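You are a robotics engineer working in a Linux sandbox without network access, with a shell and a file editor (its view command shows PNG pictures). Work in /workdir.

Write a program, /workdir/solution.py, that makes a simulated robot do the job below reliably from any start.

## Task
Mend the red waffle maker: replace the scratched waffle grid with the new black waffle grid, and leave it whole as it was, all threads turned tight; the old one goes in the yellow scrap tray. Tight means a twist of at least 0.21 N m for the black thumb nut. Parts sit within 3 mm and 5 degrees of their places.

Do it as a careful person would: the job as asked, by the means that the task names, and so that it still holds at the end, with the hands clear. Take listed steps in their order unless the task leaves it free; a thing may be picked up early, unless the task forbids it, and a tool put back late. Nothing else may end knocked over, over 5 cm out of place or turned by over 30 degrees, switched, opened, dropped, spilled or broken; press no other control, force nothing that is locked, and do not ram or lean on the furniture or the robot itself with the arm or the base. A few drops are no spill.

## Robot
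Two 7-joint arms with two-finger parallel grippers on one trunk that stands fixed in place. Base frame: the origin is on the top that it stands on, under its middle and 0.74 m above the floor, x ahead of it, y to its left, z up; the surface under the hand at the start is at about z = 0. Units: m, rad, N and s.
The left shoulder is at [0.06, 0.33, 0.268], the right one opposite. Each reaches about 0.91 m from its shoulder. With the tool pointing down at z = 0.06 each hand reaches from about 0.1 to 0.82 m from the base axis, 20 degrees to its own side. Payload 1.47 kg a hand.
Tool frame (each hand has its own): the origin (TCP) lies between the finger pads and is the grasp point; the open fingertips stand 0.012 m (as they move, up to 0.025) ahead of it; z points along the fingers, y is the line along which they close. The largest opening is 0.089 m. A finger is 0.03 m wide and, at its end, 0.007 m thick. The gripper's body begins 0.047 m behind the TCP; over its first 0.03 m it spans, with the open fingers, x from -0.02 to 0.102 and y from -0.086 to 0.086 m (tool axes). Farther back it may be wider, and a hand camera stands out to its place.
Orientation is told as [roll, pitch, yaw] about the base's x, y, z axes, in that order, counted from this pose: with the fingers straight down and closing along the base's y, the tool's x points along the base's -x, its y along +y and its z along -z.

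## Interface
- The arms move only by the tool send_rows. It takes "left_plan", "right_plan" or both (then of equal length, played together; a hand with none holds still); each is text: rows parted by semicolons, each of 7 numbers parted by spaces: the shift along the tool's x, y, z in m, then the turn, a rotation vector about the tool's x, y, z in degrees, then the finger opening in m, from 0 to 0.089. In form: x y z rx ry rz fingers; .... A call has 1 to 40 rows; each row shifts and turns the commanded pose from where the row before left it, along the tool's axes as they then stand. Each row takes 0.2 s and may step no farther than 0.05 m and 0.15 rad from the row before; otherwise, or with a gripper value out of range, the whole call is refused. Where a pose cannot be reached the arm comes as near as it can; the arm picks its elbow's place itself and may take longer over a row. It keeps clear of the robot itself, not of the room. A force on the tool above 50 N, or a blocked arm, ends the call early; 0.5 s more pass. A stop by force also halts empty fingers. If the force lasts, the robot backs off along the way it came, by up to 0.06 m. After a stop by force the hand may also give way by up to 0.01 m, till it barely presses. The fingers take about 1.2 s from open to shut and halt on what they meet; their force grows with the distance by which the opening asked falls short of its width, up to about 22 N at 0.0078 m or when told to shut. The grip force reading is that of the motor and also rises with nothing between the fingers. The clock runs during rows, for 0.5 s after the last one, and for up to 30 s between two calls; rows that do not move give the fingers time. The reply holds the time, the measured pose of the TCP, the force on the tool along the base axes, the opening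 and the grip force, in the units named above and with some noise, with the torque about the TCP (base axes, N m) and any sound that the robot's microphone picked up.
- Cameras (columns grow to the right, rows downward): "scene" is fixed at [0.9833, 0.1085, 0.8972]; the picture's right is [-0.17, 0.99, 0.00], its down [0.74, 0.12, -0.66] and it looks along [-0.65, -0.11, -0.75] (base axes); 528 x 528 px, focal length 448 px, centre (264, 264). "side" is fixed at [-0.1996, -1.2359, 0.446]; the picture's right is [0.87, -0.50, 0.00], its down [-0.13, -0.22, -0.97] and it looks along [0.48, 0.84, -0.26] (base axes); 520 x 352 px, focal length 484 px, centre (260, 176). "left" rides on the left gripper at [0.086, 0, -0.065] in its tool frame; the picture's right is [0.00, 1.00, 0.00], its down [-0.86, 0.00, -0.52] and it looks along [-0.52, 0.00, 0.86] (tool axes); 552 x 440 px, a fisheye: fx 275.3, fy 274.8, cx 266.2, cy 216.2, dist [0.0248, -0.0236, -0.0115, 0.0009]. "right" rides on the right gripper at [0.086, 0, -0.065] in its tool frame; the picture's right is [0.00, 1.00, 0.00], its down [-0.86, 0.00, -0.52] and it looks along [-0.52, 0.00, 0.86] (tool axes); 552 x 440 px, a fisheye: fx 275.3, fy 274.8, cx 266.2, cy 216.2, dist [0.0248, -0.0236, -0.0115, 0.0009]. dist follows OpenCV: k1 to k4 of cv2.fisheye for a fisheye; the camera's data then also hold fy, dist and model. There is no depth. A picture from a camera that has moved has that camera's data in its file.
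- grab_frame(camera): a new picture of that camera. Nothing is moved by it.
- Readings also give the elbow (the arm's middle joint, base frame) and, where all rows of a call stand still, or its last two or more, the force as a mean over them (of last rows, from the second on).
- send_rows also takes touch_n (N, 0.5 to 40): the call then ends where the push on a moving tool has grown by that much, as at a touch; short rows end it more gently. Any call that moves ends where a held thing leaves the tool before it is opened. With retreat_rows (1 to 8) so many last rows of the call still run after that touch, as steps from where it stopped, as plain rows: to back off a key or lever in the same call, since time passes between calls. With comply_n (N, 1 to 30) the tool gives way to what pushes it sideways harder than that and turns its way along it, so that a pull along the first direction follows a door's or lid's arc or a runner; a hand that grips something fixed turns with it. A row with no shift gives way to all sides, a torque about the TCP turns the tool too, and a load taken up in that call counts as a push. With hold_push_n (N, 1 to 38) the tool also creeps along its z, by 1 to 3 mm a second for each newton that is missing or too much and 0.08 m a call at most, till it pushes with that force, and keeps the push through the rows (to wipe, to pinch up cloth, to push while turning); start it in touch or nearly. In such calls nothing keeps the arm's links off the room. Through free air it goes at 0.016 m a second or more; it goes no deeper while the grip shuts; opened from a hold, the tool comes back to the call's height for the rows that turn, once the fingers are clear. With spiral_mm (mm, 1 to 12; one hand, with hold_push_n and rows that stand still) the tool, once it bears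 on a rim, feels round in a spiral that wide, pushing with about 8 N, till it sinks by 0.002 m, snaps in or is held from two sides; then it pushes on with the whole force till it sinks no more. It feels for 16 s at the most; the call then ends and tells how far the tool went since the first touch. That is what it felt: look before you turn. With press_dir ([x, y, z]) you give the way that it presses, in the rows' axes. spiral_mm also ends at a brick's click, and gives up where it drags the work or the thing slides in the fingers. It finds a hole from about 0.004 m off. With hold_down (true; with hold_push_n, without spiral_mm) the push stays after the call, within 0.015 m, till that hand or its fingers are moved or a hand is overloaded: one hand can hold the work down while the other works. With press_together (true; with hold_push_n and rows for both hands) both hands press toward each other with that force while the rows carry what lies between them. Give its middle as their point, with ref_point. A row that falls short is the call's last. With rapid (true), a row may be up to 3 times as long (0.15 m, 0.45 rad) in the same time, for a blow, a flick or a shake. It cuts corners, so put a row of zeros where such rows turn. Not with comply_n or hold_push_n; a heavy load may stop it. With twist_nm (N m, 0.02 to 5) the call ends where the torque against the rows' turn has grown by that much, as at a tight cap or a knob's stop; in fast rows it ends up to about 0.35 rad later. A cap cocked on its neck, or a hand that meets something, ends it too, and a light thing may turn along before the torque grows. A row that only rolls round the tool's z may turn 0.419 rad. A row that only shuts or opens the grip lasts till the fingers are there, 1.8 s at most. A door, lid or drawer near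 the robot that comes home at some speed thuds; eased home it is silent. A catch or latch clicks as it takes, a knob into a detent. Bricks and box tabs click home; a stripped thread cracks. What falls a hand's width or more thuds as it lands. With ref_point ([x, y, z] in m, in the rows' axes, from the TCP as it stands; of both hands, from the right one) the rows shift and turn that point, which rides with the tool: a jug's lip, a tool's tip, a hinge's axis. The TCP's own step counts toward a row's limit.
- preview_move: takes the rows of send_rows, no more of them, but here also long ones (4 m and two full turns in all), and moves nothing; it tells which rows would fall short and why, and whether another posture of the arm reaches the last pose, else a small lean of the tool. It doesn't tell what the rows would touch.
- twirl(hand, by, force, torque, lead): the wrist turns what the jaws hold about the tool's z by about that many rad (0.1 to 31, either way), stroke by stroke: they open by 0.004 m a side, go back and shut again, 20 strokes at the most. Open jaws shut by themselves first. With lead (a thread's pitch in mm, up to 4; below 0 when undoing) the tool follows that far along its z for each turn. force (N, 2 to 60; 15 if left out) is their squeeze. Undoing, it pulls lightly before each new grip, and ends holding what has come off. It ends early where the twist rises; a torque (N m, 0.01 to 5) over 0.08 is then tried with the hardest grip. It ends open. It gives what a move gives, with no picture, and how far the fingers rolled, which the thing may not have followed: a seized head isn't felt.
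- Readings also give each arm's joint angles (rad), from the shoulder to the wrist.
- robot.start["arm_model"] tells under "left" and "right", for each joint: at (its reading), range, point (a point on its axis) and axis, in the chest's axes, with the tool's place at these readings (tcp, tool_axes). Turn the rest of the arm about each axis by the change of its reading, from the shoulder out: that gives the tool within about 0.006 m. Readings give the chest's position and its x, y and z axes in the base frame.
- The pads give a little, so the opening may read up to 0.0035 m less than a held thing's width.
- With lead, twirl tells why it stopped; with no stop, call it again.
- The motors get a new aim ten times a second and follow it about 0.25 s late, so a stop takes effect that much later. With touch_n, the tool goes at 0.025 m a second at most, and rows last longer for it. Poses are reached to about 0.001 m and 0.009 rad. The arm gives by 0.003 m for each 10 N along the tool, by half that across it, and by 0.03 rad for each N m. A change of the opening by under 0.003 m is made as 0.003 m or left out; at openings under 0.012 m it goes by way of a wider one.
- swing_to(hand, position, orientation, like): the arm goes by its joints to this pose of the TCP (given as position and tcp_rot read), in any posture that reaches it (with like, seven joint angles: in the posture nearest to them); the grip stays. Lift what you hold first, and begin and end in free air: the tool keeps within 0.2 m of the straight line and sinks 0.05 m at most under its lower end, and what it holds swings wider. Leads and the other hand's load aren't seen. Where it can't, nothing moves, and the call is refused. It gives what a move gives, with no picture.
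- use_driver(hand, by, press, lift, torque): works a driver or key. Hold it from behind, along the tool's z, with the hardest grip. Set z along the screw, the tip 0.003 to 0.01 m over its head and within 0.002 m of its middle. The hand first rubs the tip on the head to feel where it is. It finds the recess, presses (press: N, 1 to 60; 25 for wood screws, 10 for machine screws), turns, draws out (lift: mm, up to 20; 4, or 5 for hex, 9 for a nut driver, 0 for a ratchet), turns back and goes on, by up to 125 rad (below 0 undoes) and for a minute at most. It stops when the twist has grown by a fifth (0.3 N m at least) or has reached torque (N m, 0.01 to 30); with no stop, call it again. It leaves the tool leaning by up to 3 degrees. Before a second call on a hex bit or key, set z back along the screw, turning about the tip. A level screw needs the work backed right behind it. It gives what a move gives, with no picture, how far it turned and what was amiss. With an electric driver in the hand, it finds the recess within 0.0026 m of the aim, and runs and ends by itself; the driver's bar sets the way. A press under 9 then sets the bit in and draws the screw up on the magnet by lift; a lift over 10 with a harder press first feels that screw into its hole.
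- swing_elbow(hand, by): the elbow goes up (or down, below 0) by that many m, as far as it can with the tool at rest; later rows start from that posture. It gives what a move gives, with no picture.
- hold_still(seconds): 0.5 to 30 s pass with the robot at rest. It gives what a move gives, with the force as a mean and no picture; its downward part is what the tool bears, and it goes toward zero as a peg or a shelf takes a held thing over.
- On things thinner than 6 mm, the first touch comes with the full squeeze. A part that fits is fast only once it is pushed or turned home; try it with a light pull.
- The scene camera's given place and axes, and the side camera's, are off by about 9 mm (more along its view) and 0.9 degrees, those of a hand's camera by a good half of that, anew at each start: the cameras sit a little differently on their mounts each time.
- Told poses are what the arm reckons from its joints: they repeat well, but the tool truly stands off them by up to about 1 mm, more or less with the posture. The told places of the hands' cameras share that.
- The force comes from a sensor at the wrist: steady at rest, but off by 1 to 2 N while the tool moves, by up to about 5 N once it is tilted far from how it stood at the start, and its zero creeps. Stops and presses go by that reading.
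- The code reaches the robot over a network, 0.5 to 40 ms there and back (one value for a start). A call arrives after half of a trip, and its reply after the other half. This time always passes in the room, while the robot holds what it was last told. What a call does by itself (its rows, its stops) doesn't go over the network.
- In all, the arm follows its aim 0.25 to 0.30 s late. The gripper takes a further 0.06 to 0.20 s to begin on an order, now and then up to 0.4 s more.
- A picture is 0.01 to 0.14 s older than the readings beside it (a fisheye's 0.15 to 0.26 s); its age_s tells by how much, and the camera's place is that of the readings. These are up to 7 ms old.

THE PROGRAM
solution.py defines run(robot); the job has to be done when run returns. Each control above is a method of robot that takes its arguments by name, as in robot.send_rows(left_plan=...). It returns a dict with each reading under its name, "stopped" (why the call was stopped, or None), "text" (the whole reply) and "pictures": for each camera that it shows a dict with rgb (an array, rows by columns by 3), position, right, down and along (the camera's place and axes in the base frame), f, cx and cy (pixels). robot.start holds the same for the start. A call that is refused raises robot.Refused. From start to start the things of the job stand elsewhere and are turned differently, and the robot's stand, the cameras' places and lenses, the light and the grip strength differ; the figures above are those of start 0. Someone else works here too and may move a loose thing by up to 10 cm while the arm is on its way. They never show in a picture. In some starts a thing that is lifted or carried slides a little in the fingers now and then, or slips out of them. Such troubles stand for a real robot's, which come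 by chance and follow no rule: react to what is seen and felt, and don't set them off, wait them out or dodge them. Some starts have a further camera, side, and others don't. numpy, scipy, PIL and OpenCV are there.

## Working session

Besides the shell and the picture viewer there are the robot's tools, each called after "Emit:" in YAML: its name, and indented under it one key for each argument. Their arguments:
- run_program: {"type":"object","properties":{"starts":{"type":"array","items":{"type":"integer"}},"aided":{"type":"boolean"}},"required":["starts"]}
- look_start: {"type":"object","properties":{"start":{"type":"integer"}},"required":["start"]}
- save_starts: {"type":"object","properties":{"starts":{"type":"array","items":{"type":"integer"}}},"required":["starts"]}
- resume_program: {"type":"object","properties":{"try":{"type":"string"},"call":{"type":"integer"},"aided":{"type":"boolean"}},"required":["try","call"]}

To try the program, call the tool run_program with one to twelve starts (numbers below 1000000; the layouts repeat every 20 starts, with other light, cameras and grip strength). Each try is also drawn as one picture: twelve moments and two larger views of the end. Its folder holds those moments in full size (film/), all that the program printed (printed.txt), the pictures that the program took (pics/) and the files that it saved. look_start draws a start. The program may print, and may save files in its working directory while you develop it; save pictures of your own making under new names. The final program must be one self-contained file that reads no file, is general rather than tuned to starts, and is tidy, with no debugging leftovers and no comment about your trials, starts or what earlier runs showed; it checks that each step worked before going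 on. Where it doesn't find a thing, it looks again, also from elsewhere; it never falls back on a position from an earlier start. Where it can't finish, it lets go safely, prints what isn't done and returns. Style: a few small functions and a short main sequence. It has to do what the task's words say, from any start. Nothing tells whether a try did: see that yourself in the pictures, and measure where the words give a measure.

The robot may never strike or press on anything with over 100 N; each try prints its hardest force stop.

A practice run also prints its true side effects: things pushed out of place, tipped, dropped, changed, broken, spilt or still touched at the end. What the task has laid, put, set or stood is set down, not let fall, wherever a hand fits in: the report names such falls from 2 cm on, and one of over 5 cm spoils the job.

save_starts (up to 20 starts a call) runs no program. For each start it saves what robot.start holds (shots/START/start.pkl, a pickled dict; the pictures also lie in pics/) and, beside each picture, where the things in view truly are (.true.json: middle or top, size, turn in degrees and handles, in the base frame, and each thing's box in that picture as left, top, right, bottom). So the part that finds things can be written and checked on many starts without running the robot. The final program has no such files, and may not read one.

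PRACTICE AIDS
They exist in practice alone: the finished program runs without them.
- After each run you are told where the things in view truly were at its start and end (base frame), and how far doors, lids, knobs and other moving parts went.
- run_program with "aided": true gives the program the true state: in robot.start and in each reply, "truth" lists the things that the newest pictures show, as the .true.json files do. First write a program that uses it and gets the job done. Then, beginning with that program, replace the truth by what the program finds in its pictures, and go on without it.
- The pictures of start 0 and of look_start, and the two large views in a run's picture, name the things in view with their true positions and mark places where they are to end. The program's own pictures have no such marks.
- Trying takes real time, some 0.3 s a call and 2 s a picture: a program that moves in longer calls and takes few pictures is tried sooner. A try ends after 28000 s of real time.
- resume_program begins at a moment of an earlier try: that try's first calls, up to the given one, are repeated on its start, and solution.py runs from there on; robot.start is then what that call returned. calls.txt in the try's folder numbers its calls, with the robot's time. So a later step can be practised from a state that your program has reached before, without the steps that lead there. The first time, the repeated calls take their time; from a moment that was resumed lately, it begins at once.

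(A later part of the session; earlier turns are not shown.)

```bash
cd /workdir && cat dev/act.py
```

```text
def calibrated(shots, maker):
    """The camera's error and the maker's pose, from pictures of the whole maker taken from several sides."""
    sights = []
    for shot in shots:
        guesses = [raised(maker @ GRID_SEAT, rise) for rise in np.arange(-0.018, 0.019, 0.006)]
        grid, score = find([shot], GRID, guesses, 0.03, free=FREE)
        points, pixels, normals = shot.visible(GRID, grid)
        sights.append((shot, placed(GRID_SEAT, points), pixels, normals, score ** 2))
    mount, maker = solve_mount(sights, maker)
    for width in (3, 2, 1.5, 1.5):
        sights = []
        for shot in shots:
            shot.camera = shot.told @ mount
            for shape, seat in ((GRID, GRID_SEAT), (NUT, NUT_SEATS[0]), (NUT, NUT_SEATS[1])):
                points, pixels, normals, weights = shot.match(shape, maker @ seat, width)
                uncovered = norm(points[:, :2], axis=1) < 0.064
                sights.append((shot, placed(seat, points), pixels, normals, np.sqrt(weights) * uncovered))
        mount, maker = solve_mount(sights, maker)
    return mount, maker


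def bare_table(shots, lattice):
    """Which points of a lattice on the table show nothing but the table's own colour, in light or in shadow."""
    bare = np.zeros(lattice.shape[:2], bool)
    for shot in shots:
        pixels = shot.project(lattice)
        shown = sample(shot.clear, pixels) > 0
        colour = np.log(sample(cv2.GaussianBlur(np.float32(shot.picture["rgb"]), (0, 0), 1.5), pixels) + 1)
        colour -= np.median(colour[shown], axis=0)
        bare |= shown & (np.ptp(colour, axis=2) < 0.13) & (colour.mean(2) > -0.6)
    return cv2.medianBlur(np.uint8(bare), 3)


# ---------------------------------------------------------------- arms

WIDE = 0.089
TO_ROW = np.array([-1, 1, -1, *np.degrees([-1, 1, -1])])
REST_JOINTS = [-0.7, -0.3, 0, 2.3, 0, 1.2, -1.9]


class Arm:
    def __init__(self, robot, side):
        self.robot, self.side, self.sign = robot, side, 1 if side == "left" else -1
        self.shoulder = np.add(robot.start["chest position"], robot.start["arm_model"][side]["point"][0])
        self.read(robot.start)
        self.aim, self.fingers, self.mount, self.load = self.pose, WIDE, np.eye(4), None

    def read(self, reply):
        turn = Rotation.from_euler("xyz", reply[self.side + "_tcp_rot"]).as_rotvec()
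        self.pose = pose(reply[self.side + "_position"], rotvec=turn)
        self.opening = reply[self.side + "_opening"]
        self.joints = np.degrees(reply[self.side + "_joint angles"])

    def call(self, control, **arguments):
        """Call a control that moves the arm. Gives the reason for its stop, if any."""
        try:
            reply = getattr(self.robot, control)(**arguments)
        except self.robot.Refused as refusal:
            raise Setback(f"a move was refused ({refusal})") from refusal
        self.read(reply)
        self.aim = self.pose
        return reply.get("stopped") or ""

    def use(self, control, **arguments):
        return self.call(control, hand=self.side, **arguments)

    def follow(self, poses, **options):
        """Send one row for each pose. Gives the reason for a stop, if any."""
        for first in range(0, len(poses), 40):
            batch = poses[first:first + 40]
            rows = [(*TO_ROW * six_of(inv(T) @ U), self.fingers) for T, U in zip([self.aim] + batch, batch)]
            plan = "; ".join(" ".join(f"{number:.6f}" for number in row) for row in rows)
            stopped = self.call("send_rows", **{self.side + "_plan": plan}, **options)
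            if stopped:
                break
            if apart(self.pose, batch[-1]) < 0.0018:
                self.aim = nudged(batch[-1], 0.3 * six_of(inv(batch[-1]) @ self.pose))
        return stopped

    def reach(self, T):
        """Where the wrist stands from the shoulder at this pose, seen from above, as x + 1j * y."""
        return complex(*(placed(T, (0, 0, 0.2)) - self.shoulder)[:2])

    def within_reach(self, T):
        shift = self.reach(T) * (np.clip(abs(self.reach(T)), 0.2, 0.67) / abs(self.reach(T)) - 1)
        return pose((shift.real, shift.imag, 0)) @ T

    def wrist(self, T):
        """About where the last joint stands at this pose, in degrees."""
        return wrapped(self.sign * (yaw_of(T) - np.angle(self.reach(T), deg=True)) - 180)

    def within_turn(self, T, other):
        """T, turned by as little as keeps the wrist in its range on the way between it and the other pose."""
        wrist = self.wrist(other) + wrapped(self.wrist(T) - self.wrist(other))
        return displaced(T, np.radians([0, 0, 0, 0, 0, self.sign * (np.clip(wrist, -165, 165) - wrist)]))

    def path(self, target, step):
        """Poses on the straight way to the target, turning the way round that the wrist allows."""
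        turn = wrapped(yaw_of(target) - yaw_of(self.aim))
        if abs(turn) > 20 or apart(target, self.aim) > 0.15:
            swing = np.angle(self.reach(target) / self.reach(self.aim), deg=True)
            turn += 360 * round((self.sign * (self.wrist(target) - self.joints[6]) + swing - turn) / 360)
        start, end = (six_of(T @ pose(yaw=-yaw_of(T))) for T in (self.aim, target))
        count = 1 + int(max(apart(self.aim, target) / step, (np.radians(abs(turn)) + norm((end - start)[3:])) / 0.13))
        return [nudged(np.eye(4), start + (end - start) * share) @ pose(yaw=yaw_of(self.aim) + turn * share)
                for share in np.arange(1, count + 1) / count]

    def go(self, target, step=0.04):
        """Move through free air."""
        for _ in range(3):
            stopped = self.follow(self.path(target, step) + [target])
            if stopped or apart(self.pose, target) < 0.0025:
                break
        if stopped or apart(self.pose, target) > 0.01:
            raise Setback(stopped or f"the {self.side} hand does not get there")

    def feel(self, target, force=3, step=0.003):
        """Move slowly until a touch. Gives how far short of the target the hand is."""
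        self.follow(self.path(target, step), touch_n=force)
        return apart(self.pose, target)

    def raise_elbow(self):
        """Keep the elbow over the line from shoulder to hand, where the joints have most room."""
        if abs(self.joints[4]) > 15 and tilt_of(self.pose) < 10:
            self.use("swing_elbow", by=0.2)

    def grip(self, opening):
        self.fingers = opening
        self.follow([self.aim] * 4)

    def holds(self, part):
        return abs(self.opening - part.kind.width) < 0.003

    def look(self):
        self.follow([self.aim])
        picture = self.robot.grab_frame(camera=self.side)["pictures"][self.side]
        return Shot(picture, self.mount, self.pose, self.opening)


# ---------------------------------------------------------------- the parts and their places

def all_round(count, z=0.0, tilt=0):
    """Poses at one height and tilt that face evenly all round."""
    return [pose((0, 0, z), 360 * i / count) @ pitched(tilt) for i in range(count)]


def levels(*heights):
    return [pose((0, 0, z)) for z in heights]


@dataclass(eq=False)
class Kind:
    shape: Shape
    sure: float                 # the least score of a true find
    free: list                  # the ways in which its pose can vary
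    lies: list                  # poses in which to look for it
    ends: list = ()             # poses in which it may be set down on a goal
    grips: list = ()            # hand poses in its frame, in pairs, the best first
    width: float = 0            # between the shut fingers
    gap: float = 0              # the opening on the way to it


@dataclass(eq=False)
class Part:
    name: str
    kind: Kind
    pose: np.ndarray = None
    lost: bool = True
    in_hand: np.ndarray = None
    failed_grips: list = field(default_factory=list)


FLAT_OR_PROPPED = levels(0, 0.018, 0.062, 0.074, 0.084) + all_round(6, 0.075, 12) + all_round(8, 0.04, 22)
GRID_KIND = Kind(GRID, 0.5, FREE, FLAT_OR_PROPPED, all_round(2), width=0.022, gap=0.027,
                 grips=[pose((0, 0, 0.0342), yaw) for yaw in (0, 180, 90, 270)])
RING_KIND = Kind(RING, 0.5, FREE, FLAT_OR_PROPPED, all_round(2), width=0.005, gap=0.014,
                 grips=[pose(yaw=around + half) @ pose((-0.0903, 0, 0.0295), yaw)
                        for around in (0, 45, -45) for yaw in (90, -90) for half in (0, 180)])
NUT_MIDDLE = pose((0, 0, 0.014))
UPRIGHT = Kind(NUT, 0.5, SHIFT, all_round(1), all_round(12), width=0.028, gap=0.04,
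               grips=[pose((0, 0, 0.0415), aside + yaw) for aside in (0, 30, -30, 15, -15, 45) for yaw in (90, 270, 0, 180)])
ON_SIDE = Kind(NUT, 0.44, FREE, all_round(18, 0, 90) + all_round(18, -0.002, 70),
               all_round(12, 0.001, 10) + all_round(12, 0.014, 90)[4:9], width=0.028, gap=0.036,
               grips=[pose((0, 0, z)) @ pitched(-lean) @ pose((0, 0, 0.0185), yaw)
                      for z, lean, yaw in ((0.0225, 45, 180), (0.0225, 60, 180), (0.0225, 80, 180), (0.014, 90, 90))])
ON_HEAD = Kind(NUT, 0.5, SHIFT, all_round(1, 0, 180),
               [T @ spin for T in all_round(8, 0.022, 108)[2:7] for spin in all_round(4)] + all_round(8, 0.028, 180),
               width=0.0154, gap=0.024,
               grips=[T @ pose((0, 0, 0.0245)) for T in all_round(4, 0.01, 155) + all_round(12, 0.01, 180)])
MAKER_KIND, TRAY_KIND = Kind(MAKER, 0.42, FLAT, levels(0)), Kind(TRAY, 0.55, FLAT, levels(0))

GRID_SEAT, RING_SEAT, TRAY_FLOOR = levels(0.062, 0.068, 0.004)
NUT_SEATS = [pose((0, y, 0.071)) for y in (0.11, -0.11)]
NUT_RESTS = [pose((-0.085, y, 0.057)) for y in (0.11, -0.11)]
STUD_TOP, THREAD_PITCH_MM, THREAD_LENGTH, TORQUE = 0.083, 1.25, 0.008, 0.28
LID = np.array([(0.111 + 0.375 * up + 0.927 * back, side * max(0.04, np.sqrt(max(0.087 ** 2 - (up - 0.111) ** 2, 0))),
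                 0.101 + 0.927 * up - 0.375 * back)
                for up in np.arange(0, 0.25, 0.01) for side in np.linspace(-1, 1, 9) for back in (-0.02, 0.02)])
SEARCH_VIEWS = [(0, 60), (0, 170), (0, 280), (0.15, 40), (0.15, 250), (-0.15, 40), (-0.15, 250),
                (0.3, 120), (-0.3, 120), (0.6, 60), (-0.6, 60)]
GRIPPER_BODY = (-0.11, -0.086, 0.047), (0.03, 0.086, 0.25)


def clearance(points, low, high):
    """How far the nearest of the points lies outside a box."""
    return np.maximum(low - points, points - high).max(1).min()


class Bench:
    """The two arms and what is known of the things on the table."""

    def __init__(self, robot):
        self.left, self.right = self.arms = Arm(robot, "left"), Arm(robot, "right")
        self.arm = self.right
        self.maker, self.tray = Part("waffle maker", MAKER_KIND), Part("scrap tray", TRAY_KIND)
        self.old, self.new = Part("scratched grid", GRID_KIND), Part("new grid", GRID_KIND)
        self.ring = Part("drip ring", RING_KIND)
        self.nuts = [Part("left thumb nut", UPRIGHT), Part("right thumb nut", UPRIGHT)]
        self.parts = [self.maker, self.tray, self.old, self.new, self.ring, *self.nuts]

    def others(self, part):
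        return [other for other in self.parts if other is not part and not other.lost]

    # ------------------------------------------------------------ getting about

    def lane(self, start, end):
        """The stops on the way past the open lid; a load goes past it turned as it is on the maker."""
        arm, (x, y, _) = self.arm, self.maker.pose[:3, 3]
        if abs(start[1, 3] - end[1, 3]) < 0.13:
            return []
        if not arm.load:
            return [arm.within_reach(pose((x, *T[1:3, 3]), yaw_of(T))) for T in (start, end)]
        near = min(start, end, key=lambda T: abs(T[1, 3] - y))
        overhang = placed(near @ arm.load.in_hand, arm.load.kind.shape.points)[:, 0].max() - near[0, 3]
        x -= max(0, overhang - 0.092, 0.2 * near[0, 2])
        return [arm.within_turn(arm.within_reach(moved_to(near, (x, *T[1:3, 3]))), near) for T in (start, end)]

    def travel(self, target, fingers=WIDE, height=0.17, step=0.04):
        """Take the working hand up, along the free lane in front of the lid, and down to the target."""
        arm = self.arm
        start, end = (raised(T, max(0, height - T[2, 3])) for T in (arm.aim, target))
        if apart(start, arm.aim) > 0.002:
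            arm.go(start, step)
        arm.fingers = fingers
        for stop in [T for T in (*self.lane(start, end), end) if apart(T, target) > 0.002] + [target]:
            arm.raise_elbow()
            arm.go(stop, step)

    def view_from(self, xyz, yaw):
        """A picture from this place, or as near as the working hand gets; the yaw is mirrored for the right hand."""
        arm = self.arm
        self.travel(arm.within_reach(pose(xyz, arm.sign * yaw)))
        return arm.look()

    def withdraw(self):
        """Park the working hand at its own side, with the arm untwisted."""
        arm = self.arm
        place, yaw = [float(self.maker.pose[0, 3]) - 0.03, 0.58 * arm.sign, 0.3], 110 * arm.sign
        self.travel(pose(place, yaw))
        if abs(arm.joints[2]) > 45:
            arm.use("swing_to", position=place, orientation=[0, 0, float(np.radians(yaw))], like=REST_JOINTS)

    def work_with(self, arm):
        if arm is not self.arm:
            self.withdraw()
        self.arm = arm

    def work_near(self, xyz):
        if abs(self.arm.reach(pose(xyz))) > 0.55:
            self.work_with(min(self.arms, key=lambda arm: abs(arm.reach(pose(xyz)))))

    # ------------------------------------------------------------ finding things

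    def find_maker(self):
        """Find the maker roughly, by its grid and its steel plate, from where the hands are and then from elsewhere."""
        for shift in (0, 0.15, -0.3, 0.45):
            for arm in self.arms:
                if shift:
                    arm.go(moved_to(arm.aim, (*arm.aim[:2, 3], 0.38)))
                    arm.go(pose((0.33, arm.sign * np.clip(arm.sign * arm.aim[1, 3] + shift, 0.12, 0.5), 0.38), 30 * arm.sign))
                shot = arm.look()
                guesses = [pose((*arm.pose[:2, 3], z)) for z in (0.05, 0.062, 0.074)]
                grid, score = find([shot], GRID, guesses, 0.3, range(-45, 45, 2), LEVEL)
                if score > 0.45 and fit([shot], MAKER, grid @ inv(GRID_SEAT))[1] > 0.35:
                    self.maker.pose, self.maker.lost = raised(grid, -grid[2, 3]), False
                    return
        raise Setback("the waffle maker is not to be seen")

    def calibrate(self, arm):
        """Work out how the camera sits on this hand."""
        self.work_with(arm)
        views = (0, 0, 0.24, 40), (0, 0.11, 0.17, 90), (0, -0.11, 0.17, 90), (-0.02, 0, 0.19, 180), (-0.01, 0, 0.17, 260)
        shots = [self.view_from(placed(self.maker.pose, xyz), yaw) for *xyz, yaw in views]
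        mount, maker = calibrated(shots, self.maker.pose)
        checks = [fit([shot], GRID, maker @ GRID_SEAT) for shot in shots]
        if any(score < 0.4 or apart(grid, maker @ GRID_SEAT) > 0.002 for grid, score in checks):
            raise Setback(f"the pictures of the {arm.side} camera do not agree with each other")
< truncated lines 301-339 >
...)[:3, 3]
        view = pose((x, y, max(z + 0.088, 0.125)), yaw_of(arm.aim))
        shots = []
        for turn in (-80 * arm.sign * np.sign(arm.wrist(view) or 1), 0):
            arm.go(view @ pose(yaw=turn))
            shots.append(arm.look())
        return self.spot(part, shots)

    def sight_nut(self, nut, shots, middle):
        """Look closely at what two pictures show as a nut, however it lies, if the hand can safely get there."""
        lid, finds = placed(self.maker.pose, LID), []
        for xyz in np.vstack([dark_spots(shots[-1], placed(middle, (0, 0, z)), 0.25) for z in (0.014, 0.071, 0.089)]):
            if xyz[0] > 0.12 and 0.11 < norm((lid - xyz)[:, :2], axis=1).min() < 0.45:
                for kind in (UPRIGHT, ON_SIDE, ON_HEAD):
                    T, score = find(shots[-1:], NUT, [pose(xyz) @ lie @ inv(NUT_MIDDLE) for lie in kind.lies], 0.01, tries=24)
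                    finds += [(kind, T, min(score, fit([other], NUT, T)[1])) for other in shots[:-1]]
        if finds and self.accept(nut, *max(finds, key=by_score)):
            nut.lost = True
            self.travel(self.arm.within_reach(moved_to(self.arm.aim, (*nut.pose[:2, 3], 0.2))))
            self.close_look(nut)

    def search(self, part):
        """Look for a part from above: round the place where it was last, then from farther and farther along."""
        last, kind, part.lost, shots = part.pose, part.kind, True, []
        for shift, yaw in SEARCH_VIEWS:
            view = (self.maker.pose if shift else last)[0, 3], np.clip(last[1, 3] + shift, -0.65, 0.65), 0.24
            self.work_near(view)
            shots.append(self.view_from(view, yaw))
            for other in self.others(part):
                if kind.shape in (GRID, NUT) and other.kind.shape in (GRID, NUT):
                    shots[-1].hide(placed(other.pose, other.kind.shape.outline(np.ones(3))[0] * 1.1))
            middle = pose((last[0, 3], view[1], 0))
            if part in self.nuts:
                self.sight_nut(part, shots, middle)
            else:
                guesses = [middle @ lie for lie in kind.lies]
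                self.accept(part, kind, *find(shots[-1:], kind.shape, guesses, 0.22, range(-90, 90, 3), kind.free, 8))
            if not part.lost:
                return
            part.pose = last
        raise Setback(f"the {part.name} is not to be seen")

    def inspect(self, base):
        """Measure the maker or the tray with the working hand, from straight above."""
        for _ in range(3):
            if self.spot(base, [self.view_from((*base.pose[:2, 3], 0.21), 20 if base is self.maker else 110)]):
                return
            self.search(base)
        raise Setback(f"the {base.name} can not be measured")

    def check_load(self, base=None):
        """See how the part sits in the fingers, and that the base under it has not been moved."""
        arm, part, kind = self.arm, self.arm.load, self.arm.load.kind
        shot = arm.look()
        if not arm.holds(part):
            raise Setback(f"the {part.name} has slipped out")
        known, tips = arm.pose @ part.in_hand, arm.pose @ pose((0, 0, -0.02))
        free, turns = (NO_SPIN, (0,)) if kind is RING_KIND else (FREE, range(-44, 45, 2))
        slid = [raised(tips @ pitched(tilt) @ inv(tips) @ known, rise)
                for tilt in range(-12, 13, 4) for rise in (0.003, 0, -0.003, -0.006, -0.009)]
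        T, score = max(fit([shot], kind.shape, known, free), find([shot], kind.shape, slid, 0.008, turns, free), key=by_score)
        if score < 0.9 * kind.sure or (kind is UPRIGHT and (apart(T, known) > 0.005 or tilt_of(T) > 6)):
            raise Setback(f"the {part.name} sits askew in the fingers")
        if part not in self.nuts:
            part.in_hand = inv(arm.pose) @ fit([shot], kind.shape, T, FREE)[0]
        if base:
            shot.hide(placed(T, kind.shape.outline((0, 0, 1))[0] * 1.06))
            seen, score = fit([shot], base.kind.shape, base.pose)
            if score < 0.7 * base.kind.sure or apart(seen, base.pose) > 0.006:
                raise Setback(f"the {base.name} has been moved")

    @cache
    def free_spot(self, radius):
        """A bare place on the table, beside the maker and away from the tray."""
        side = -np.sign(placed(inv(self.maker.pose), self.tray.pose[:3, 3])[1])
        x, y = np.meshgrid(np.arange(-0.2, 0.42, 0.005), np.arange(0.1, 0.7, 0.005))
        lattice = placed(self.maker.pose, np.dstack([x, side * y, 0 * x]))
        shots = []
        for along, yaw in ((0.3, 90), (0.3, 270), (0.42, 20), (0.22, 20)):
            view = placed(self.maker.pose, (0.08, side * along, 0.26))
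            self.work_near(view)
            shots.append(self.view_from(view, yaw))
            room = cv2.distanceTransform(np.pad(bare_table(shots, lattice), 1), cv2.DIST_L2, 5)[1:-1, 1:-1] * 0.005
            merit = 8 * np.minimum(room, 0.15) - np.hypot(x, y) - 9 * ((x > 0.26) | (x < 0.05) | (y < 0.27))
            if len(shots) > 1 and room.flat[merit.argmax()] > radius:
                return moved_to(self.maker.pose, lattice.reshape(-1, 3)[merit.argmax()])
        raise Setback("there is no room on the table")

    # ------------------------------------------------------------ handling things

    def effort(self, arm, hand, gap, obstacles):
        """How awkward this hand pose is for the arm."""
        points, half, reach = placed(inv(hand), obstacles), gap / 2 + 0.007, abs(arm.reach(hand))
        room = min(clearance(points, *GRIPPER_BODY) - 0.004, placed(hand, GRIPPER_BODY[0])[2] - 0.008,
                   clearance(points, (-0.015, -half, -0.02), (0.015, half, 0.047)))
        limits = 0.185 / reach, reach / 0.66, arm.wrist(hand) / 160, 0.1 / max(arm.reach(hand).real, 0.01), tilt_of(hand) / 65
        return np.sum(np.power(limits, 12)) + (room < 0) * (5 - 500 * room)

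    def choose_grip(self, part, goal):
        """The arm, the grip's rank and the way to set the part down that take the least effort."""
        kind = part.kind
        obstacles = np.vstack([placed(other.pose, other.kind.shape.points) for other in self.others(part)]
                              + [placed(self.maker.pose, LID)])

        def total(option):
            arm, rank, end = option
            take, put = part.pose @ kind.grips[rank], goal @ end @ kind.grips[rank]
            return (self.effort(arm, take, kind.gap, obstacles) + self.effort(arm, put, kind.gap, obstacles)
                    + 0.1 * (rank // 2) + 0.05 * (arm is not self.arm) + 0.5 * part.failed_grips.count((arm, rank))
                    + 0.0005 * abs(arm.wrist(put) - arm.wrist(take)) + tilt_of(end) / 120)

        return min(((arm, rank, end) for arm in self.arms for rank in range(len(kind.grips)) for end in kind.ends), key=total)

    def reach_for(self, part, goal):
        """Bring open fingers round the part. Gives the way to set it down that suits the grip."""
        arm, rank, end = self.choose_grip(part, goal)
        grip = part.kind.grips[rank]
        self.work_with(arm)
        part.failed_grips.append((arm, rank))
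        self.travel(part.pose @ grip @ pose((0, 0, 0.06)), part.kind.gap)
        if self.close_look(part):
            hand = (part.pose if tilt_of(part.pose) > 3 else pose(part.pose[:3, 3], yaw_of(part.pose))) @ grip
            arm.go(hand @ pose((0, 0, 0.035)))
            if arm.feel(hand) > 0.004:
                raise Setback(f"the fingers do not get round the {part.name}")
            part.in_hand = inv(arm.pose) @ hand @ inv(grip)
        part.failed_grips.pop()
        if part.lost:
            raise Setback(f"the {part.name} is no longer where it was")
        return end

    def on_stud(self, part):
        return part.kind is UPRIGHT and any(apart(part.pose, self.maker.pose @ seat) < 0.011 for seat in NUT_SEATS)

    def pick_up(self, part, goal):
        """Grip the part, unscrewing it if it is on a stud, and lift it clear. Gives the pose that it is to end in."""
        for _ in range(8):
            end, arm = self.reach_for(part, goal), self.arm
            if not self.on_stud(part) or "come off" in arm.use("twirl", by=-31, force=20, lead=-THREAD_PITCH_MM):
                break
        else:
            raise Setback(f"the {part.name} does not come off")
        arm.load = part
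        arm.grip(0)
        if not arm.holds(part):
            raise Setback(f"the fingers missed the {part.name}")
        arm.go(raised(arm.aim, 0.012 if part in self.nuts else 0.03), 0.004)
        self.check_load()
        return goal @ end

    def carry(self, goal):
        """Hold the part over the goal, just clear of the studs and of all else on the maker."""
        part = self.arm.load
        height, step = (0.095, 0.01) if part.kind is UPRIGHT else (0.11, 0.025)
        if part.kind in (ON_SIDE, ON_HEAD):
            height = 0.13 if apart(part.pose, goal) > 0.05 else 0.055
        over = raised(goal @ inv(part.in_hand), height - goal[2, 3])
        self.travel(over, 0, over[2, 3], step)

    def lower(self, goal, **touch):
        """Lower the part onto the goal until it bears. Gives how far over the goal that was."""
        arm = self.arm
        hand = goal @ inv(arm.load.in_hand)
        arm.go(raised(hand, arm.aim[2, 3] - hand[2, 3]), 0.01)
        return arm.feel(raised(hand, -0.008), **touch) - 0.008

    def slip_over_studs(self, goal):
        """Lower the part lightly over the studs; where it lands on their ends, try again a little farther aside."""
        arm, part = self.arm, self.arm.load
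        for count in range(28):
            size, turn = 0.00052 * np.cbrt(count), 2 * (0.755 * count % 1) - 1
            aside = size * np.sqrt(1 - turn ** 2) * np.exp(3.58j * count)
            trial = goal @ pose((aside.real, aside.imag, 0), np.degrees(size * turn / 0.08))
            if self.lower(trial, force=1.8, step=0.001) < (0.0028 if part in self.nuts else 0.007):
                return
            arm.go(raised(arm.aim, STUD_TOP + 0.006 - (arm.pose @ part.in_hand)[2, 3]), 0.004)
            if count % 4 == 3 or not arm.holds(part):
                self.check_load()
        raise Setback(f"the {part.name} does not go over the studs")

    def let_go(self):
        """Open the fingers and draw them back."""
        arm, part = self.arm, self.arm.load
        part.pose, part.lost, arm.load = arm.pose @ part.in_hand, True, None
        if part.kind is UPRIGHT:
            part.pose = moved_to(self.maker.pose, part.pose[:3, 3])
        arm.grip(part.kind.gap)
        arm.go(arm.aim @ pose((0, 0, 0.06)), 0.015)

    def make_ready(self, part):
        """Find the part if it is lost. A toppled nut is stood up on the bare table, by a quarter turn at a time."""
        if part.lost:
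            self.inspect(self.maker)
            self.search(part)
        for _ in range(6):
            if part.kind not in (ON_SIDE, ON_HEAD):
                return
            goal = self.pick_up(part, self.free_spot(0.07))
            part.failed_grips.clear()
            self.carry(goal)
            self.lower(goal)
            self.let_go()
            self.search(part)
        raise Setback(f"the {part.name} does not stay upright")

    def move(self, part, base, place, over_studs=False):
        """Bring a part to a place on a base, or on the table if there is no base, and see that it is there."""
        self.make_ready(part)
        if base:
            self.work_with(self.choose_grip(part, base.pose @ place)[0])
            self.inspect(base)
        goal = self.pick_up(part, base.pose @ place if base else place)
        self.carry(goal)
        self.check_load(base)
        if over_studs:
            self.slip_over_studs(goal)
        elif self.lower(goal) > 0.01:
            raise Setback(f"something is in the way under the {part.name}")
        self.let_go()
        if not self.close_look(part) or apart(part.pose, goal) > (0.0028 if over_studs else 0.015) or tilt_of(part.pose) > 3:
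            raise Setback(f"the {part.name} is not in its place")

    def screw_on(self, nut, seat):
        """Start the nut on its stud, turn it tight and see that it is down on its seat."""
        self.make_ready(nut)
        if not self.on_stud(nut):
            self.move(nut, self.maker, raised(seat, THREAD_LENGTH), True)
        for _ in range(6):
            self.reach_for(nut, nut.pose)
            if "torque asked" in self.arm.use("twirl", by=31, force=20, lead=THREAD_PITCH_MM, torque=TORQUE):
                self.arm.go(raised(self.arm.aim, 0.06))
                if self.close_look(nut) and abs(nut.pose[2, 3] - seat[2, 3]) < 0.002:
                    return
                break
        self.move(nut, self.maker, NUT_RESTS[self.nuts.index(nut)])
        raise Setback(f"the {nut.name} does not come tight on its seat")

    def back_out(self):
        """Set down what the working hand holds, and take the hand clear."""
        arm, part = self.arm, self.arm.load
        if part and arm.holds(part):
            with suppress(Setback):
                self.carry(moved_to(arm.pose @ part.in_hand, (self.maker.pose @ NUT_RESTS[self.nuts.index(part)])[:3, 3])
                           if part.kind is UPRIGHT else part.pose)
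        with suppress(Setback):
            if part and arm.holds(part):
                arm.feel(raised(arm.aim, -0.15))
            if part:
                self.let_go()
        with suppress(Setback):
            if self.maker.pose is not None:
                self.withdraw()

    def persist(self, step, *arguments):
        """Do a step, starting it anew after each setback."""
        for attempts_left in reversed(range(7)):
            try:
                return step(*arguments)
            except Setback:
                self.back_out()
                if not attempts_left:
                    raise


def run(robot):
    bench = Bench(robot)
    maker = bench.maker
    steps = [("find the parts", bench.survey),
             *[(f"take off the {nut.name}", bench.move, nut, maker, rest) for nut, rest in zip(bench.nuts, NUT_RESTS)],
             ("take off the drip ring", lambda: bench.move(bench.ring, None, bench.free_spot(0.125))),
             ("lay the scratched grid in the scrap tray", bench.move, bench.old, bench.tray, TRAY_FLOOR),
             ("put in the new grid", bench.move, bench.new, maker, GRID_SEAT, True),
             ("put back the drip ring", bench.move, bench.ring, maker, RING_SEAT, True),
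             *[(f"screw the {nut.name} tight", bench.screw_on, nut, seat) for nut, seat in zip(bench.nuts, NUT_SEATS)],
             ("take the hands clear", bench.withdraw)]
    for done, (_, *step) in enumerate(steps):
        try:
            bench.persist(*step)
        except Setback as trouble:
            print(f"Stopped because {trouble}. Not done: {'; '.join(name for name, *_ in steps[done:])}.")
            return
    print("The waffle maker is mended.")
```

```bash
cd /workdir && cat dev/see.py
```

```text
"""Mend the waffle maker: nuts and drip ring off, old grid into the scrap tray, new grid in, ring and nuts back on.

Parts are found by fitting the edges of their shapes to the hand cameras' pictures. A part's pose is that of the
middle of its underside, with the ears along y. A hand's pose is that of its TCP, with z pointing back from the fingers.
"""
from contextlib import suppress
from dataclasses import dataclass, field
from functools import cache

import cv2
import numpy as np
from numpy.linalg import inv, norm
from scipy.ndimage import percentile_filter
from scipy.optimize import least_squares
from scipy.spatial.transform import Rotation


class Setback(Exception):
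    """A step did not work; another attempt may."""


# ---------------------------------------------------------------- poses

def pose(xyz=(0, 0, 0), yaw=0.0, rotvec=None):
    """A 4 x 4 pose from a place and a yaw in degrees, or a rotation vector."""
    T = np.eye(4)
    T[:3, :3] = Rotation.from_rotvec([0, 0, np.radians(yaw)] if rotvec is None else rotvec).as_matrix()
    T[:3, 3] = xyz
    return T


def pitched(angle):
    return pose(rotvec=(0, np.radians(angle), 0))


def nudged(T, six):
    return T @ pose(six[:3], rotvec=six[3:])


def displaced(T, six):
    """Like nudged, but along and about the base's axes."""
    return moved_to(pose(rotvec=six[3:]) @ T, T[:3, 3] + six[:3])


def six_of(T):
    return np.r_[T[:3, 3], Rotation.from_matrix(T[:3, :3]).as_rotvec()]


def moved_to(T, xyz):
    return pose(xyz - T[:3, 3]) @ T


def raised(T, height):
    return pose((0, 0, height)) @ T


def apart(T, U):
    return norm(T[:3, 3] - U[:3, 3])


def wrapped(angle, period=360):
    return (angle + period / 2) % period - period / 2


def placed(T, points):
    return np.asarray(points) @ T[:3, :3].T + T[:3, 3]


def yaw_of(T):
    return np.degrees(np.arctan2(T[1, 0] - T[0, 1], T[0, 0] + T[1, 1]))


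def tilt_of(T):
    return np.degrees(np.arccos(np.clip(T[2, 2], -1, 1)))


# ---------------------------------------------------------------- shapes of the parts

def disc(radius, x=0.0, y=0.0):
    a = np.linspace(0, 2 * np.pi, int(np.clip(radius * 2000, 16, 120)), endpoint=False)
    return np.c_[x + radius * np.cos(a), y + radius * np.sin(a)]


def box(half_x, half_y, x=0.0, y=0.0):
    corners = np.array([(1, 1), (-1, 1), (-1, -1), (1, -1), (1, 1)]) * (half_x, half_y) + (x, y)
    return np.vstack([np.linspace(a, b, int(np.ceil(norm(b - a) / 0.004)), endpoint=False)
                      for a, b in zip(corners, corners[1:])])


class Shape:
    """A part as layers (outline, height), later ones over earlier ones, and the edges that these give."""

    def __init__(self, layers, colours, is_round):
        self.colours, self.is_round = colours, is_round
        self.relief = np.zeros((801, 801), np.float32)
        for outline, top in layers:
            cv2.fillPoly(self.relief, [np.int32(outline / 0.0005 + 400.5)], top)
        starts = np.vstack([outline for outline, _ in layers])
        ends = np.vstack([np.roll(outline, -1, 0) for outline, _ in layers])
        middle, along = (starts + ends) / 2, (ends - starts) / norm(ends - starts, axis=1)[:, None]
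        low, high = np.sort([self.height(middle + side * along[:, ::-1] * (1, -1)) for side in (-0.001, 0.001)], 0)
        edges = np.c_[middle, high, along, 0 * high][high > low]
        self.points, self.along = edges[:, :3], edges[:, 3:]

    def height(self, points):
        cell = np.clip(np.int32(points[..., :2] / 0.0005 + 400.5), 0, 800)
        return self.relief[cell[..., 1], cell[..., 0]]

    def solid(self, points):
        return points[..., 2] <= self.height(points)

    def in_sight(self, points, eye):
        rays = (eye - points) / norm(eye - points, axis=1)[:, None]
        return ~self.solid(points + np.arange(0.002, 0.04, 0.002)[:, None, None] * rays).any(0)

    def seen_from(self, eye):
        """The edges that the part itself does not hide."""
        free = self.in_sight(self.points, eye)
        return self.points[free], self.along[free]

    def outline(self, eye):
        """A few edges to search by; of a round part, those that do not depend on its turn."""
        points, along = self.seen_from(eye)
        few = np.flatnonzero((abs((points * along).sum(1)) < 1e-6) | (not self.is_round))
        few = few[::max(1, len(few) // 70)]
        return points[few], along[few]


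class Knob(Shape):
    """A wide head on a thin shank, both bored through, as it looks from any side."""

    def __init__(self, head, shank, bore, shoulder, top):
        self.colours, self.is_round, self.top = (GREY,), True, top
        self.radius = lambda z: np.where(z > shoulder, head, shank)
        rims = (head, top), (bore, top), (head, shoulder), (shank, 0), (bore, 0)
        self.points = np.array([(x, y, z) for radius, z in rims for x, y in disc(radius)])
        self.along = np.cross((0, 0, 1), self.points) / norm(self.points[:, :2], axis=1)[:, None]

    def solid(self, points):
        z = points[..., 2]
        return (z > -0.0004) & (z < self.top + 0.0004) & (norm(points[..., :2], axis=-1) < self.radius(z + 0.0004))

    def seen_from(self, eye):
        points, along = super().seen_from(eye)
        aside = np.cross((0, 0, 1), eye) / (norm(eye[:2]) + 1e-9)
        flanks = np.array([side * aside * self.radius(z) + (0, 0, z) for side in (-1, 1) for z in np.arange(0.001, self.top, 0.003)])
        flanks = flanks[self.in_sight(flanks, eye)]
        return np.vstack([points, flanks]), np.vstack([along, 0 * flanks + (0, 0, 1)])

    outline = seen_from


def ears(top):
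    return [(box(0.012, 0.024, 0, 0.098), top), (box(0.012, 0.024, 0, -0.098), top), (disc(0.0048, 0, 0.11), 0), (disc(0.0048, 0, -0.11), 0)]


GREY, RED, YELLOW = (0.33, 0.34, 0.33), (1, -1, 0), (0.5, 0, -0.5)
PEGS = [(box(0.0053, 0.0053, 0.019 * i, 0.019 * j), 0.018)
        for i in np.arange(-2.5, 3) for j in np.arange(-2.5, 3) if 1 < np.hypot(i, j) < 3]
GRID = Shape(ears(0.006) + [(disc(0.078), 0.006), (disc(0.070), 0.018), (disc(0.066), 0.006), (disc(0.011), 0.018)] + PEGS,
             (GREY,), True)
RING = Shape(ears(0.003) + [(disc(0.092), 0.017), (disc(0.0885), 0.003), (disc(0.0715), 0)], (GREY, (1, 0, -1)), True)
NUT = Knob(head=0.014, shank=0.0077, bore=0.0042, shoulder=0.017, top=0.028)
MAKER = Shape([(box(0.1004, 0.1272, -0.0017), 0.057)], (RED,), False)
TRAY = Shape([(box(0.1, 0.14), 0.03)], (YELLOW,), False)


# ---------------------------------------------------------------- pictures

class Shot:
    """A hand camera's picture, with the camera's pose and a mask of what the gripper leaves in view."""

    def __init__(self, picture, mount, hand, opening):
        self.picture, self.maps = picture, {}
        self.told = np.eye(4)
        self.told[:3] = np.transpose([picture[key] for key in ("right", "down", "along", "position")])
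        self.camera = self.told @ mount
        rows, columns = picture["rgb"].shape[:2]
        self.clear = cv2.circle(np.zeros((rows, columns), np.uint8), (columns // 2, rows // 2), int(0.53 * columns), 1, -1)
        inner, tip = opening / 2 - 0.002, 1.5 * opening ** 2 - 0.027
        finger = (inner, tip), (inner + 0.011, tip), (inner + 0.018, 0.03), (inner, 0.03)
        linkage = (inner, 0.025), (inner + 0.02, 0.025), (inner + 0.05, 0.04), (inner + 0.05, 0.05), (0, 0.05)
        for side in (-1, 1):
            for corners in (finger, linkage):
                self.hide(placed(hand, [(x, side * y, z) for x in (-0.017, 0.017) for y, z in corners]))
        self.clear[int(self.project(placed(hand, (0.02, 0, 0.038))).imag):] = 0

    def hide(self, points):
        cv2.fillConvexPoly(self.clear, cv2.convexHull(np.int32(self.project(points)[:, None].view(float))), 0)

    def project(self, points, camera=None):
        """Pixels of points in the base frame, as column + 1j * row."""
        camera = self.camera if camera is None else camera
        x, y, z = np.moveaxis((points - camera[:3, 3]) @ camera[:3, :3], -1, 0)
        radius, lens = np.hypot(x, y) + 1e-9, self.picture
        angle = np.minimum(np.arctan2(radius, z), 1.4)
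        scale = angle * np.polyval([*lens["dist"][::-1], 1], angle ** 2) / radius
        return lens["cx"] + lens["f"] * x * scale + 1j * (lens["cy"] + lens["fy"] * y * scale)

    def edge_map(self, colours, spread=0):
        """Squared contrast, its direction as a doubled angle; with a spread, capped at 1 and blurred."""
        if (colours, spread) not in self.maps:
            rgb = cv2.GaussianBlur(np.float32(self.picture["rgb"]), (0, 0), 0.8)
            down, right = np.gradient(rgb @ np.float32(colours).T, axis=(0, 1))
            edges = ((right + 1j * down) ** 2).sum(2) / (cv2.GaussianBlur(rgb.mean(2), (0, 0), 6) + 20) ** 2
            if spread:
                edges *= self.clear / (abs(edges) + 0.025 ** 2)
            edges = np.float32(np.dstack([edges.real, edges.imag]))
            self.maps[colours, spread] = cv2.GaussianBlur(edges, (0, 0), spread) if spread else edges
        return self.maps[colours, spread]

    def edges(self, points, along):
        """Where the model's edges lie in the picture, and their unit normals there."""
        pixels = self.project(points)
        normals = 1j * (self.project(points + 0.001 * along) - pixels)
        return pixels, normals / (abs(normals) + 1e-9)

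    def response(self, pixels, normals, colours, spread=0):
        found, turned = sample(self.edge_map(colours, spread), pixels), normals ** 2
        return found[..., 0] * turned.real + found[..., 1] * turned.imag

    def visible(self, shape, T):
        points, along = shape.seen_from(placed(inv(T), self.camera[:3, 3]))
        pixels, normals = self.edges(placed(T, points), along @ T[:3, :3].T)
        shown = sample(self.clear, pixels[None])[0] > 0
        return points[shown], pixels[shown], normals[shown]

    def match(self, shape, T, width):
        """For each visible edge point: the pixel of the picture's edge next to it, the normal and a weight."""
        points, pixels, normals = self.visible(shape, T)
        steps = np.linspace(-2.5, 2.5, 41) * width
        strength = self.response(pixels[:, None] + normals[:, None] * steps, normals[:, None], shape.colours)
        strength = np.maximum(strength, 0) * np.exp(-0.5 * (steps / width) ** 2)
        peak = strength.max(1, initial=0)
        near = strength ** 2 * (abs(steps - steps[strength.argmax(1)][:, None]) < 2) + 1e-20
        return points, pixels + normals * (near @ steps) / near.sum(1), normals, peak / (peak + 0.025 ** 2)


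def sample(image, pixels):
    if not pixels.size:
        return np.zeros(pixels.shape + image.shape[2:])
    return cv2.remap(image, np.float32(pixels.real), np.float32(pixels.imag), cv2.INTER_LINEAR)


# Ways in which a fit may change a pose: 0 to 2 shift it along the base's axes, 3 to 5 turn it about them.
SHIFT, FLAT, LEVEL, NO_SPIN, FREE = [0, 1, 2], [0, 1, 5], [0, 1, 2, 5], [0, 1, 2, 3, 4], [0, 1, 2, 3, 4, 5]


def fit(shots, shape, T, free=FLAT):
    """Draw the shape's edges onto the pictures' edges. Gives the pose and a score from 0 to 1."""
    basis = np.diag([0.001] * 3 + [0.01] * 3)[free]
    for width in (5, 4, 3, 3, 2, 2, 2, 1.5, 1.5, 1.5, 1.5, 1.5):
        rows, misses = [0.5 * np.eye(len(free))], [np.zeros(len(free))]
        for shot in shots:
            points, found, normals, weights = shot.match(shape, T, width)
            miss, *moved = [((found - shot.project(placed(displaced(T, six), points))) / normals).real
                            for six in (np.zeros(6), *basis)]
            weights = np.sqrt(weights / (1 + (2 * miss / width) ** 2))
            rows.append(((miss - moved) * weights).T)
            misses.append(miss * weights)
        T = displaced(T, np.linalg.lstsq(np.vstack(rows), np.hstack(misses), rcond=None)[0] @ basis)
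    agree = np.hstack([shot.response(pixels[None], normals, shape.colours, 0.5)[0]
                       for shot in shots for _, pixels, normals in [shot.visible(shape, T)]])
    return T, agree.sum() / max(len(agree), 0.3 * len(shape.points) * len(shots))


def level_lattice(reach, step):
    line = np.arange(-int(reach / step), int(reach / step) + 1) * step
    return np.dstack(np.meshgrid(line, line, [0.0]))


def dark_spots(shot, middle, reach):
    """The places at the middle's height that show something of a nut's size, much darker than most of what is round it."""
    places = level_lattice(reach, 0.003) + middle
    pixels = shot.project(places)
    light = np.log(sample(np.float32(shot.picture["rgb"]).max(2), pixels) + 1)
    circle = abs(norm(level_lattice(0.031, 0.003), axis=2) - 0.027) < 0.0015
    dark = percentile_filter(light, 20, footprint=circle) - percentile_filter(light, 80, size=5)
    dark = cv2.GaussianBlur(dark * sample(shot.clear, pixels), (0, 0), 1)
    return places[(dark == cv2.dilate(dark, np.ones((11, 11)))) & (dark > 0.25)]


def scan(shot, shape, T, reach, step):
    """The best few places, with their scores, for the shape's outline on a level lattice round T."""
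    shifts = level_lattice(reach, step)
    points, along = shape.outline(placed(inv(T), shot.camera[:3, 3]))
    points, along = placed(T, points), along @ T[:3, :3].T
    scores = np.float32([shot.response(*shot.edges(points + row[:, None], along), shape.colours, 1.5).mean(1)
                         for row in shifts])
    peaks = scores == cv2.dilate(scores, np.ones((5, 5)))
    return [(pose(shifts[peaks][i]) @ T, scores[peaks][i]) for i in np.argsort(-scores[peaks])[:3]]


def best_turn(shot, shape, T, turns):
    """T, turned about its own axis by whichever of these angles suits the picture best."""
    poses = [T @ pose(yaw=turn) for turn in turns]
    points = np.array([placed(U, shape.points) for U in poses])
    along = np.array([shape.along @ U[:3, :3].T for U in poses])
    return poses[shot.response(*shot.edges(points, along), shape.colours, 1.5).sum(1).argmax()]


def by_score(found):
    return found[-1]


def find(shots, shape, guesses, reach, turns=(0,), free=FLAT, tries=4):
    """Search round the guessed poses and fit the likeliest finds. Gives the best pose and its score."""
    shot = shots[-1]
    step = 0.015 * min(abs(shot.camera[2, 3] - T[2, 3]) + 0.1 * apart(shot.camera, T) for T in guesses)
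    starts = guesses if shape.is_round else [T @ pose(yaw=turn) for T in guesses for turn in turns]
    finds = sorted((hit for T in starts for hit in scan(shot, shape, T, reach, step)), key=by_score, reverse=True)
    poses = [best_turn(shot, shape, T, turns) if shape.is_round else T for T, _ in finds[:tries]]
    return max((fit(shots, shape, T, free) for T in poses), key=by_score)


def solve_mount(sights, T):
    """The camera's error and the maker's pose that explain all sights: (shot, points, pixels, normals, weights)."""
    def misses(x):
        mount, maker = nudged(np.eye(4), x[:6]), T @ pose((x[6], x[7], 0), np.degrees(x[8]))
        return np.hstack([((pixels - shot.project(placed(maker, points), shot.told @ mount)) / normals).real * weights
                          for shot, points, pixels, normals, weights in sights] + [x[:6] * 100])
    x = least_squares(misses, np.zeros(9), loss="soft_l1", f_scale=0.5, x_scale=0.001).x
    return nudged(np.eye(4), x[:6]), T @ pose((x[6], x[7], 0), np.degrees(x[8]))
```

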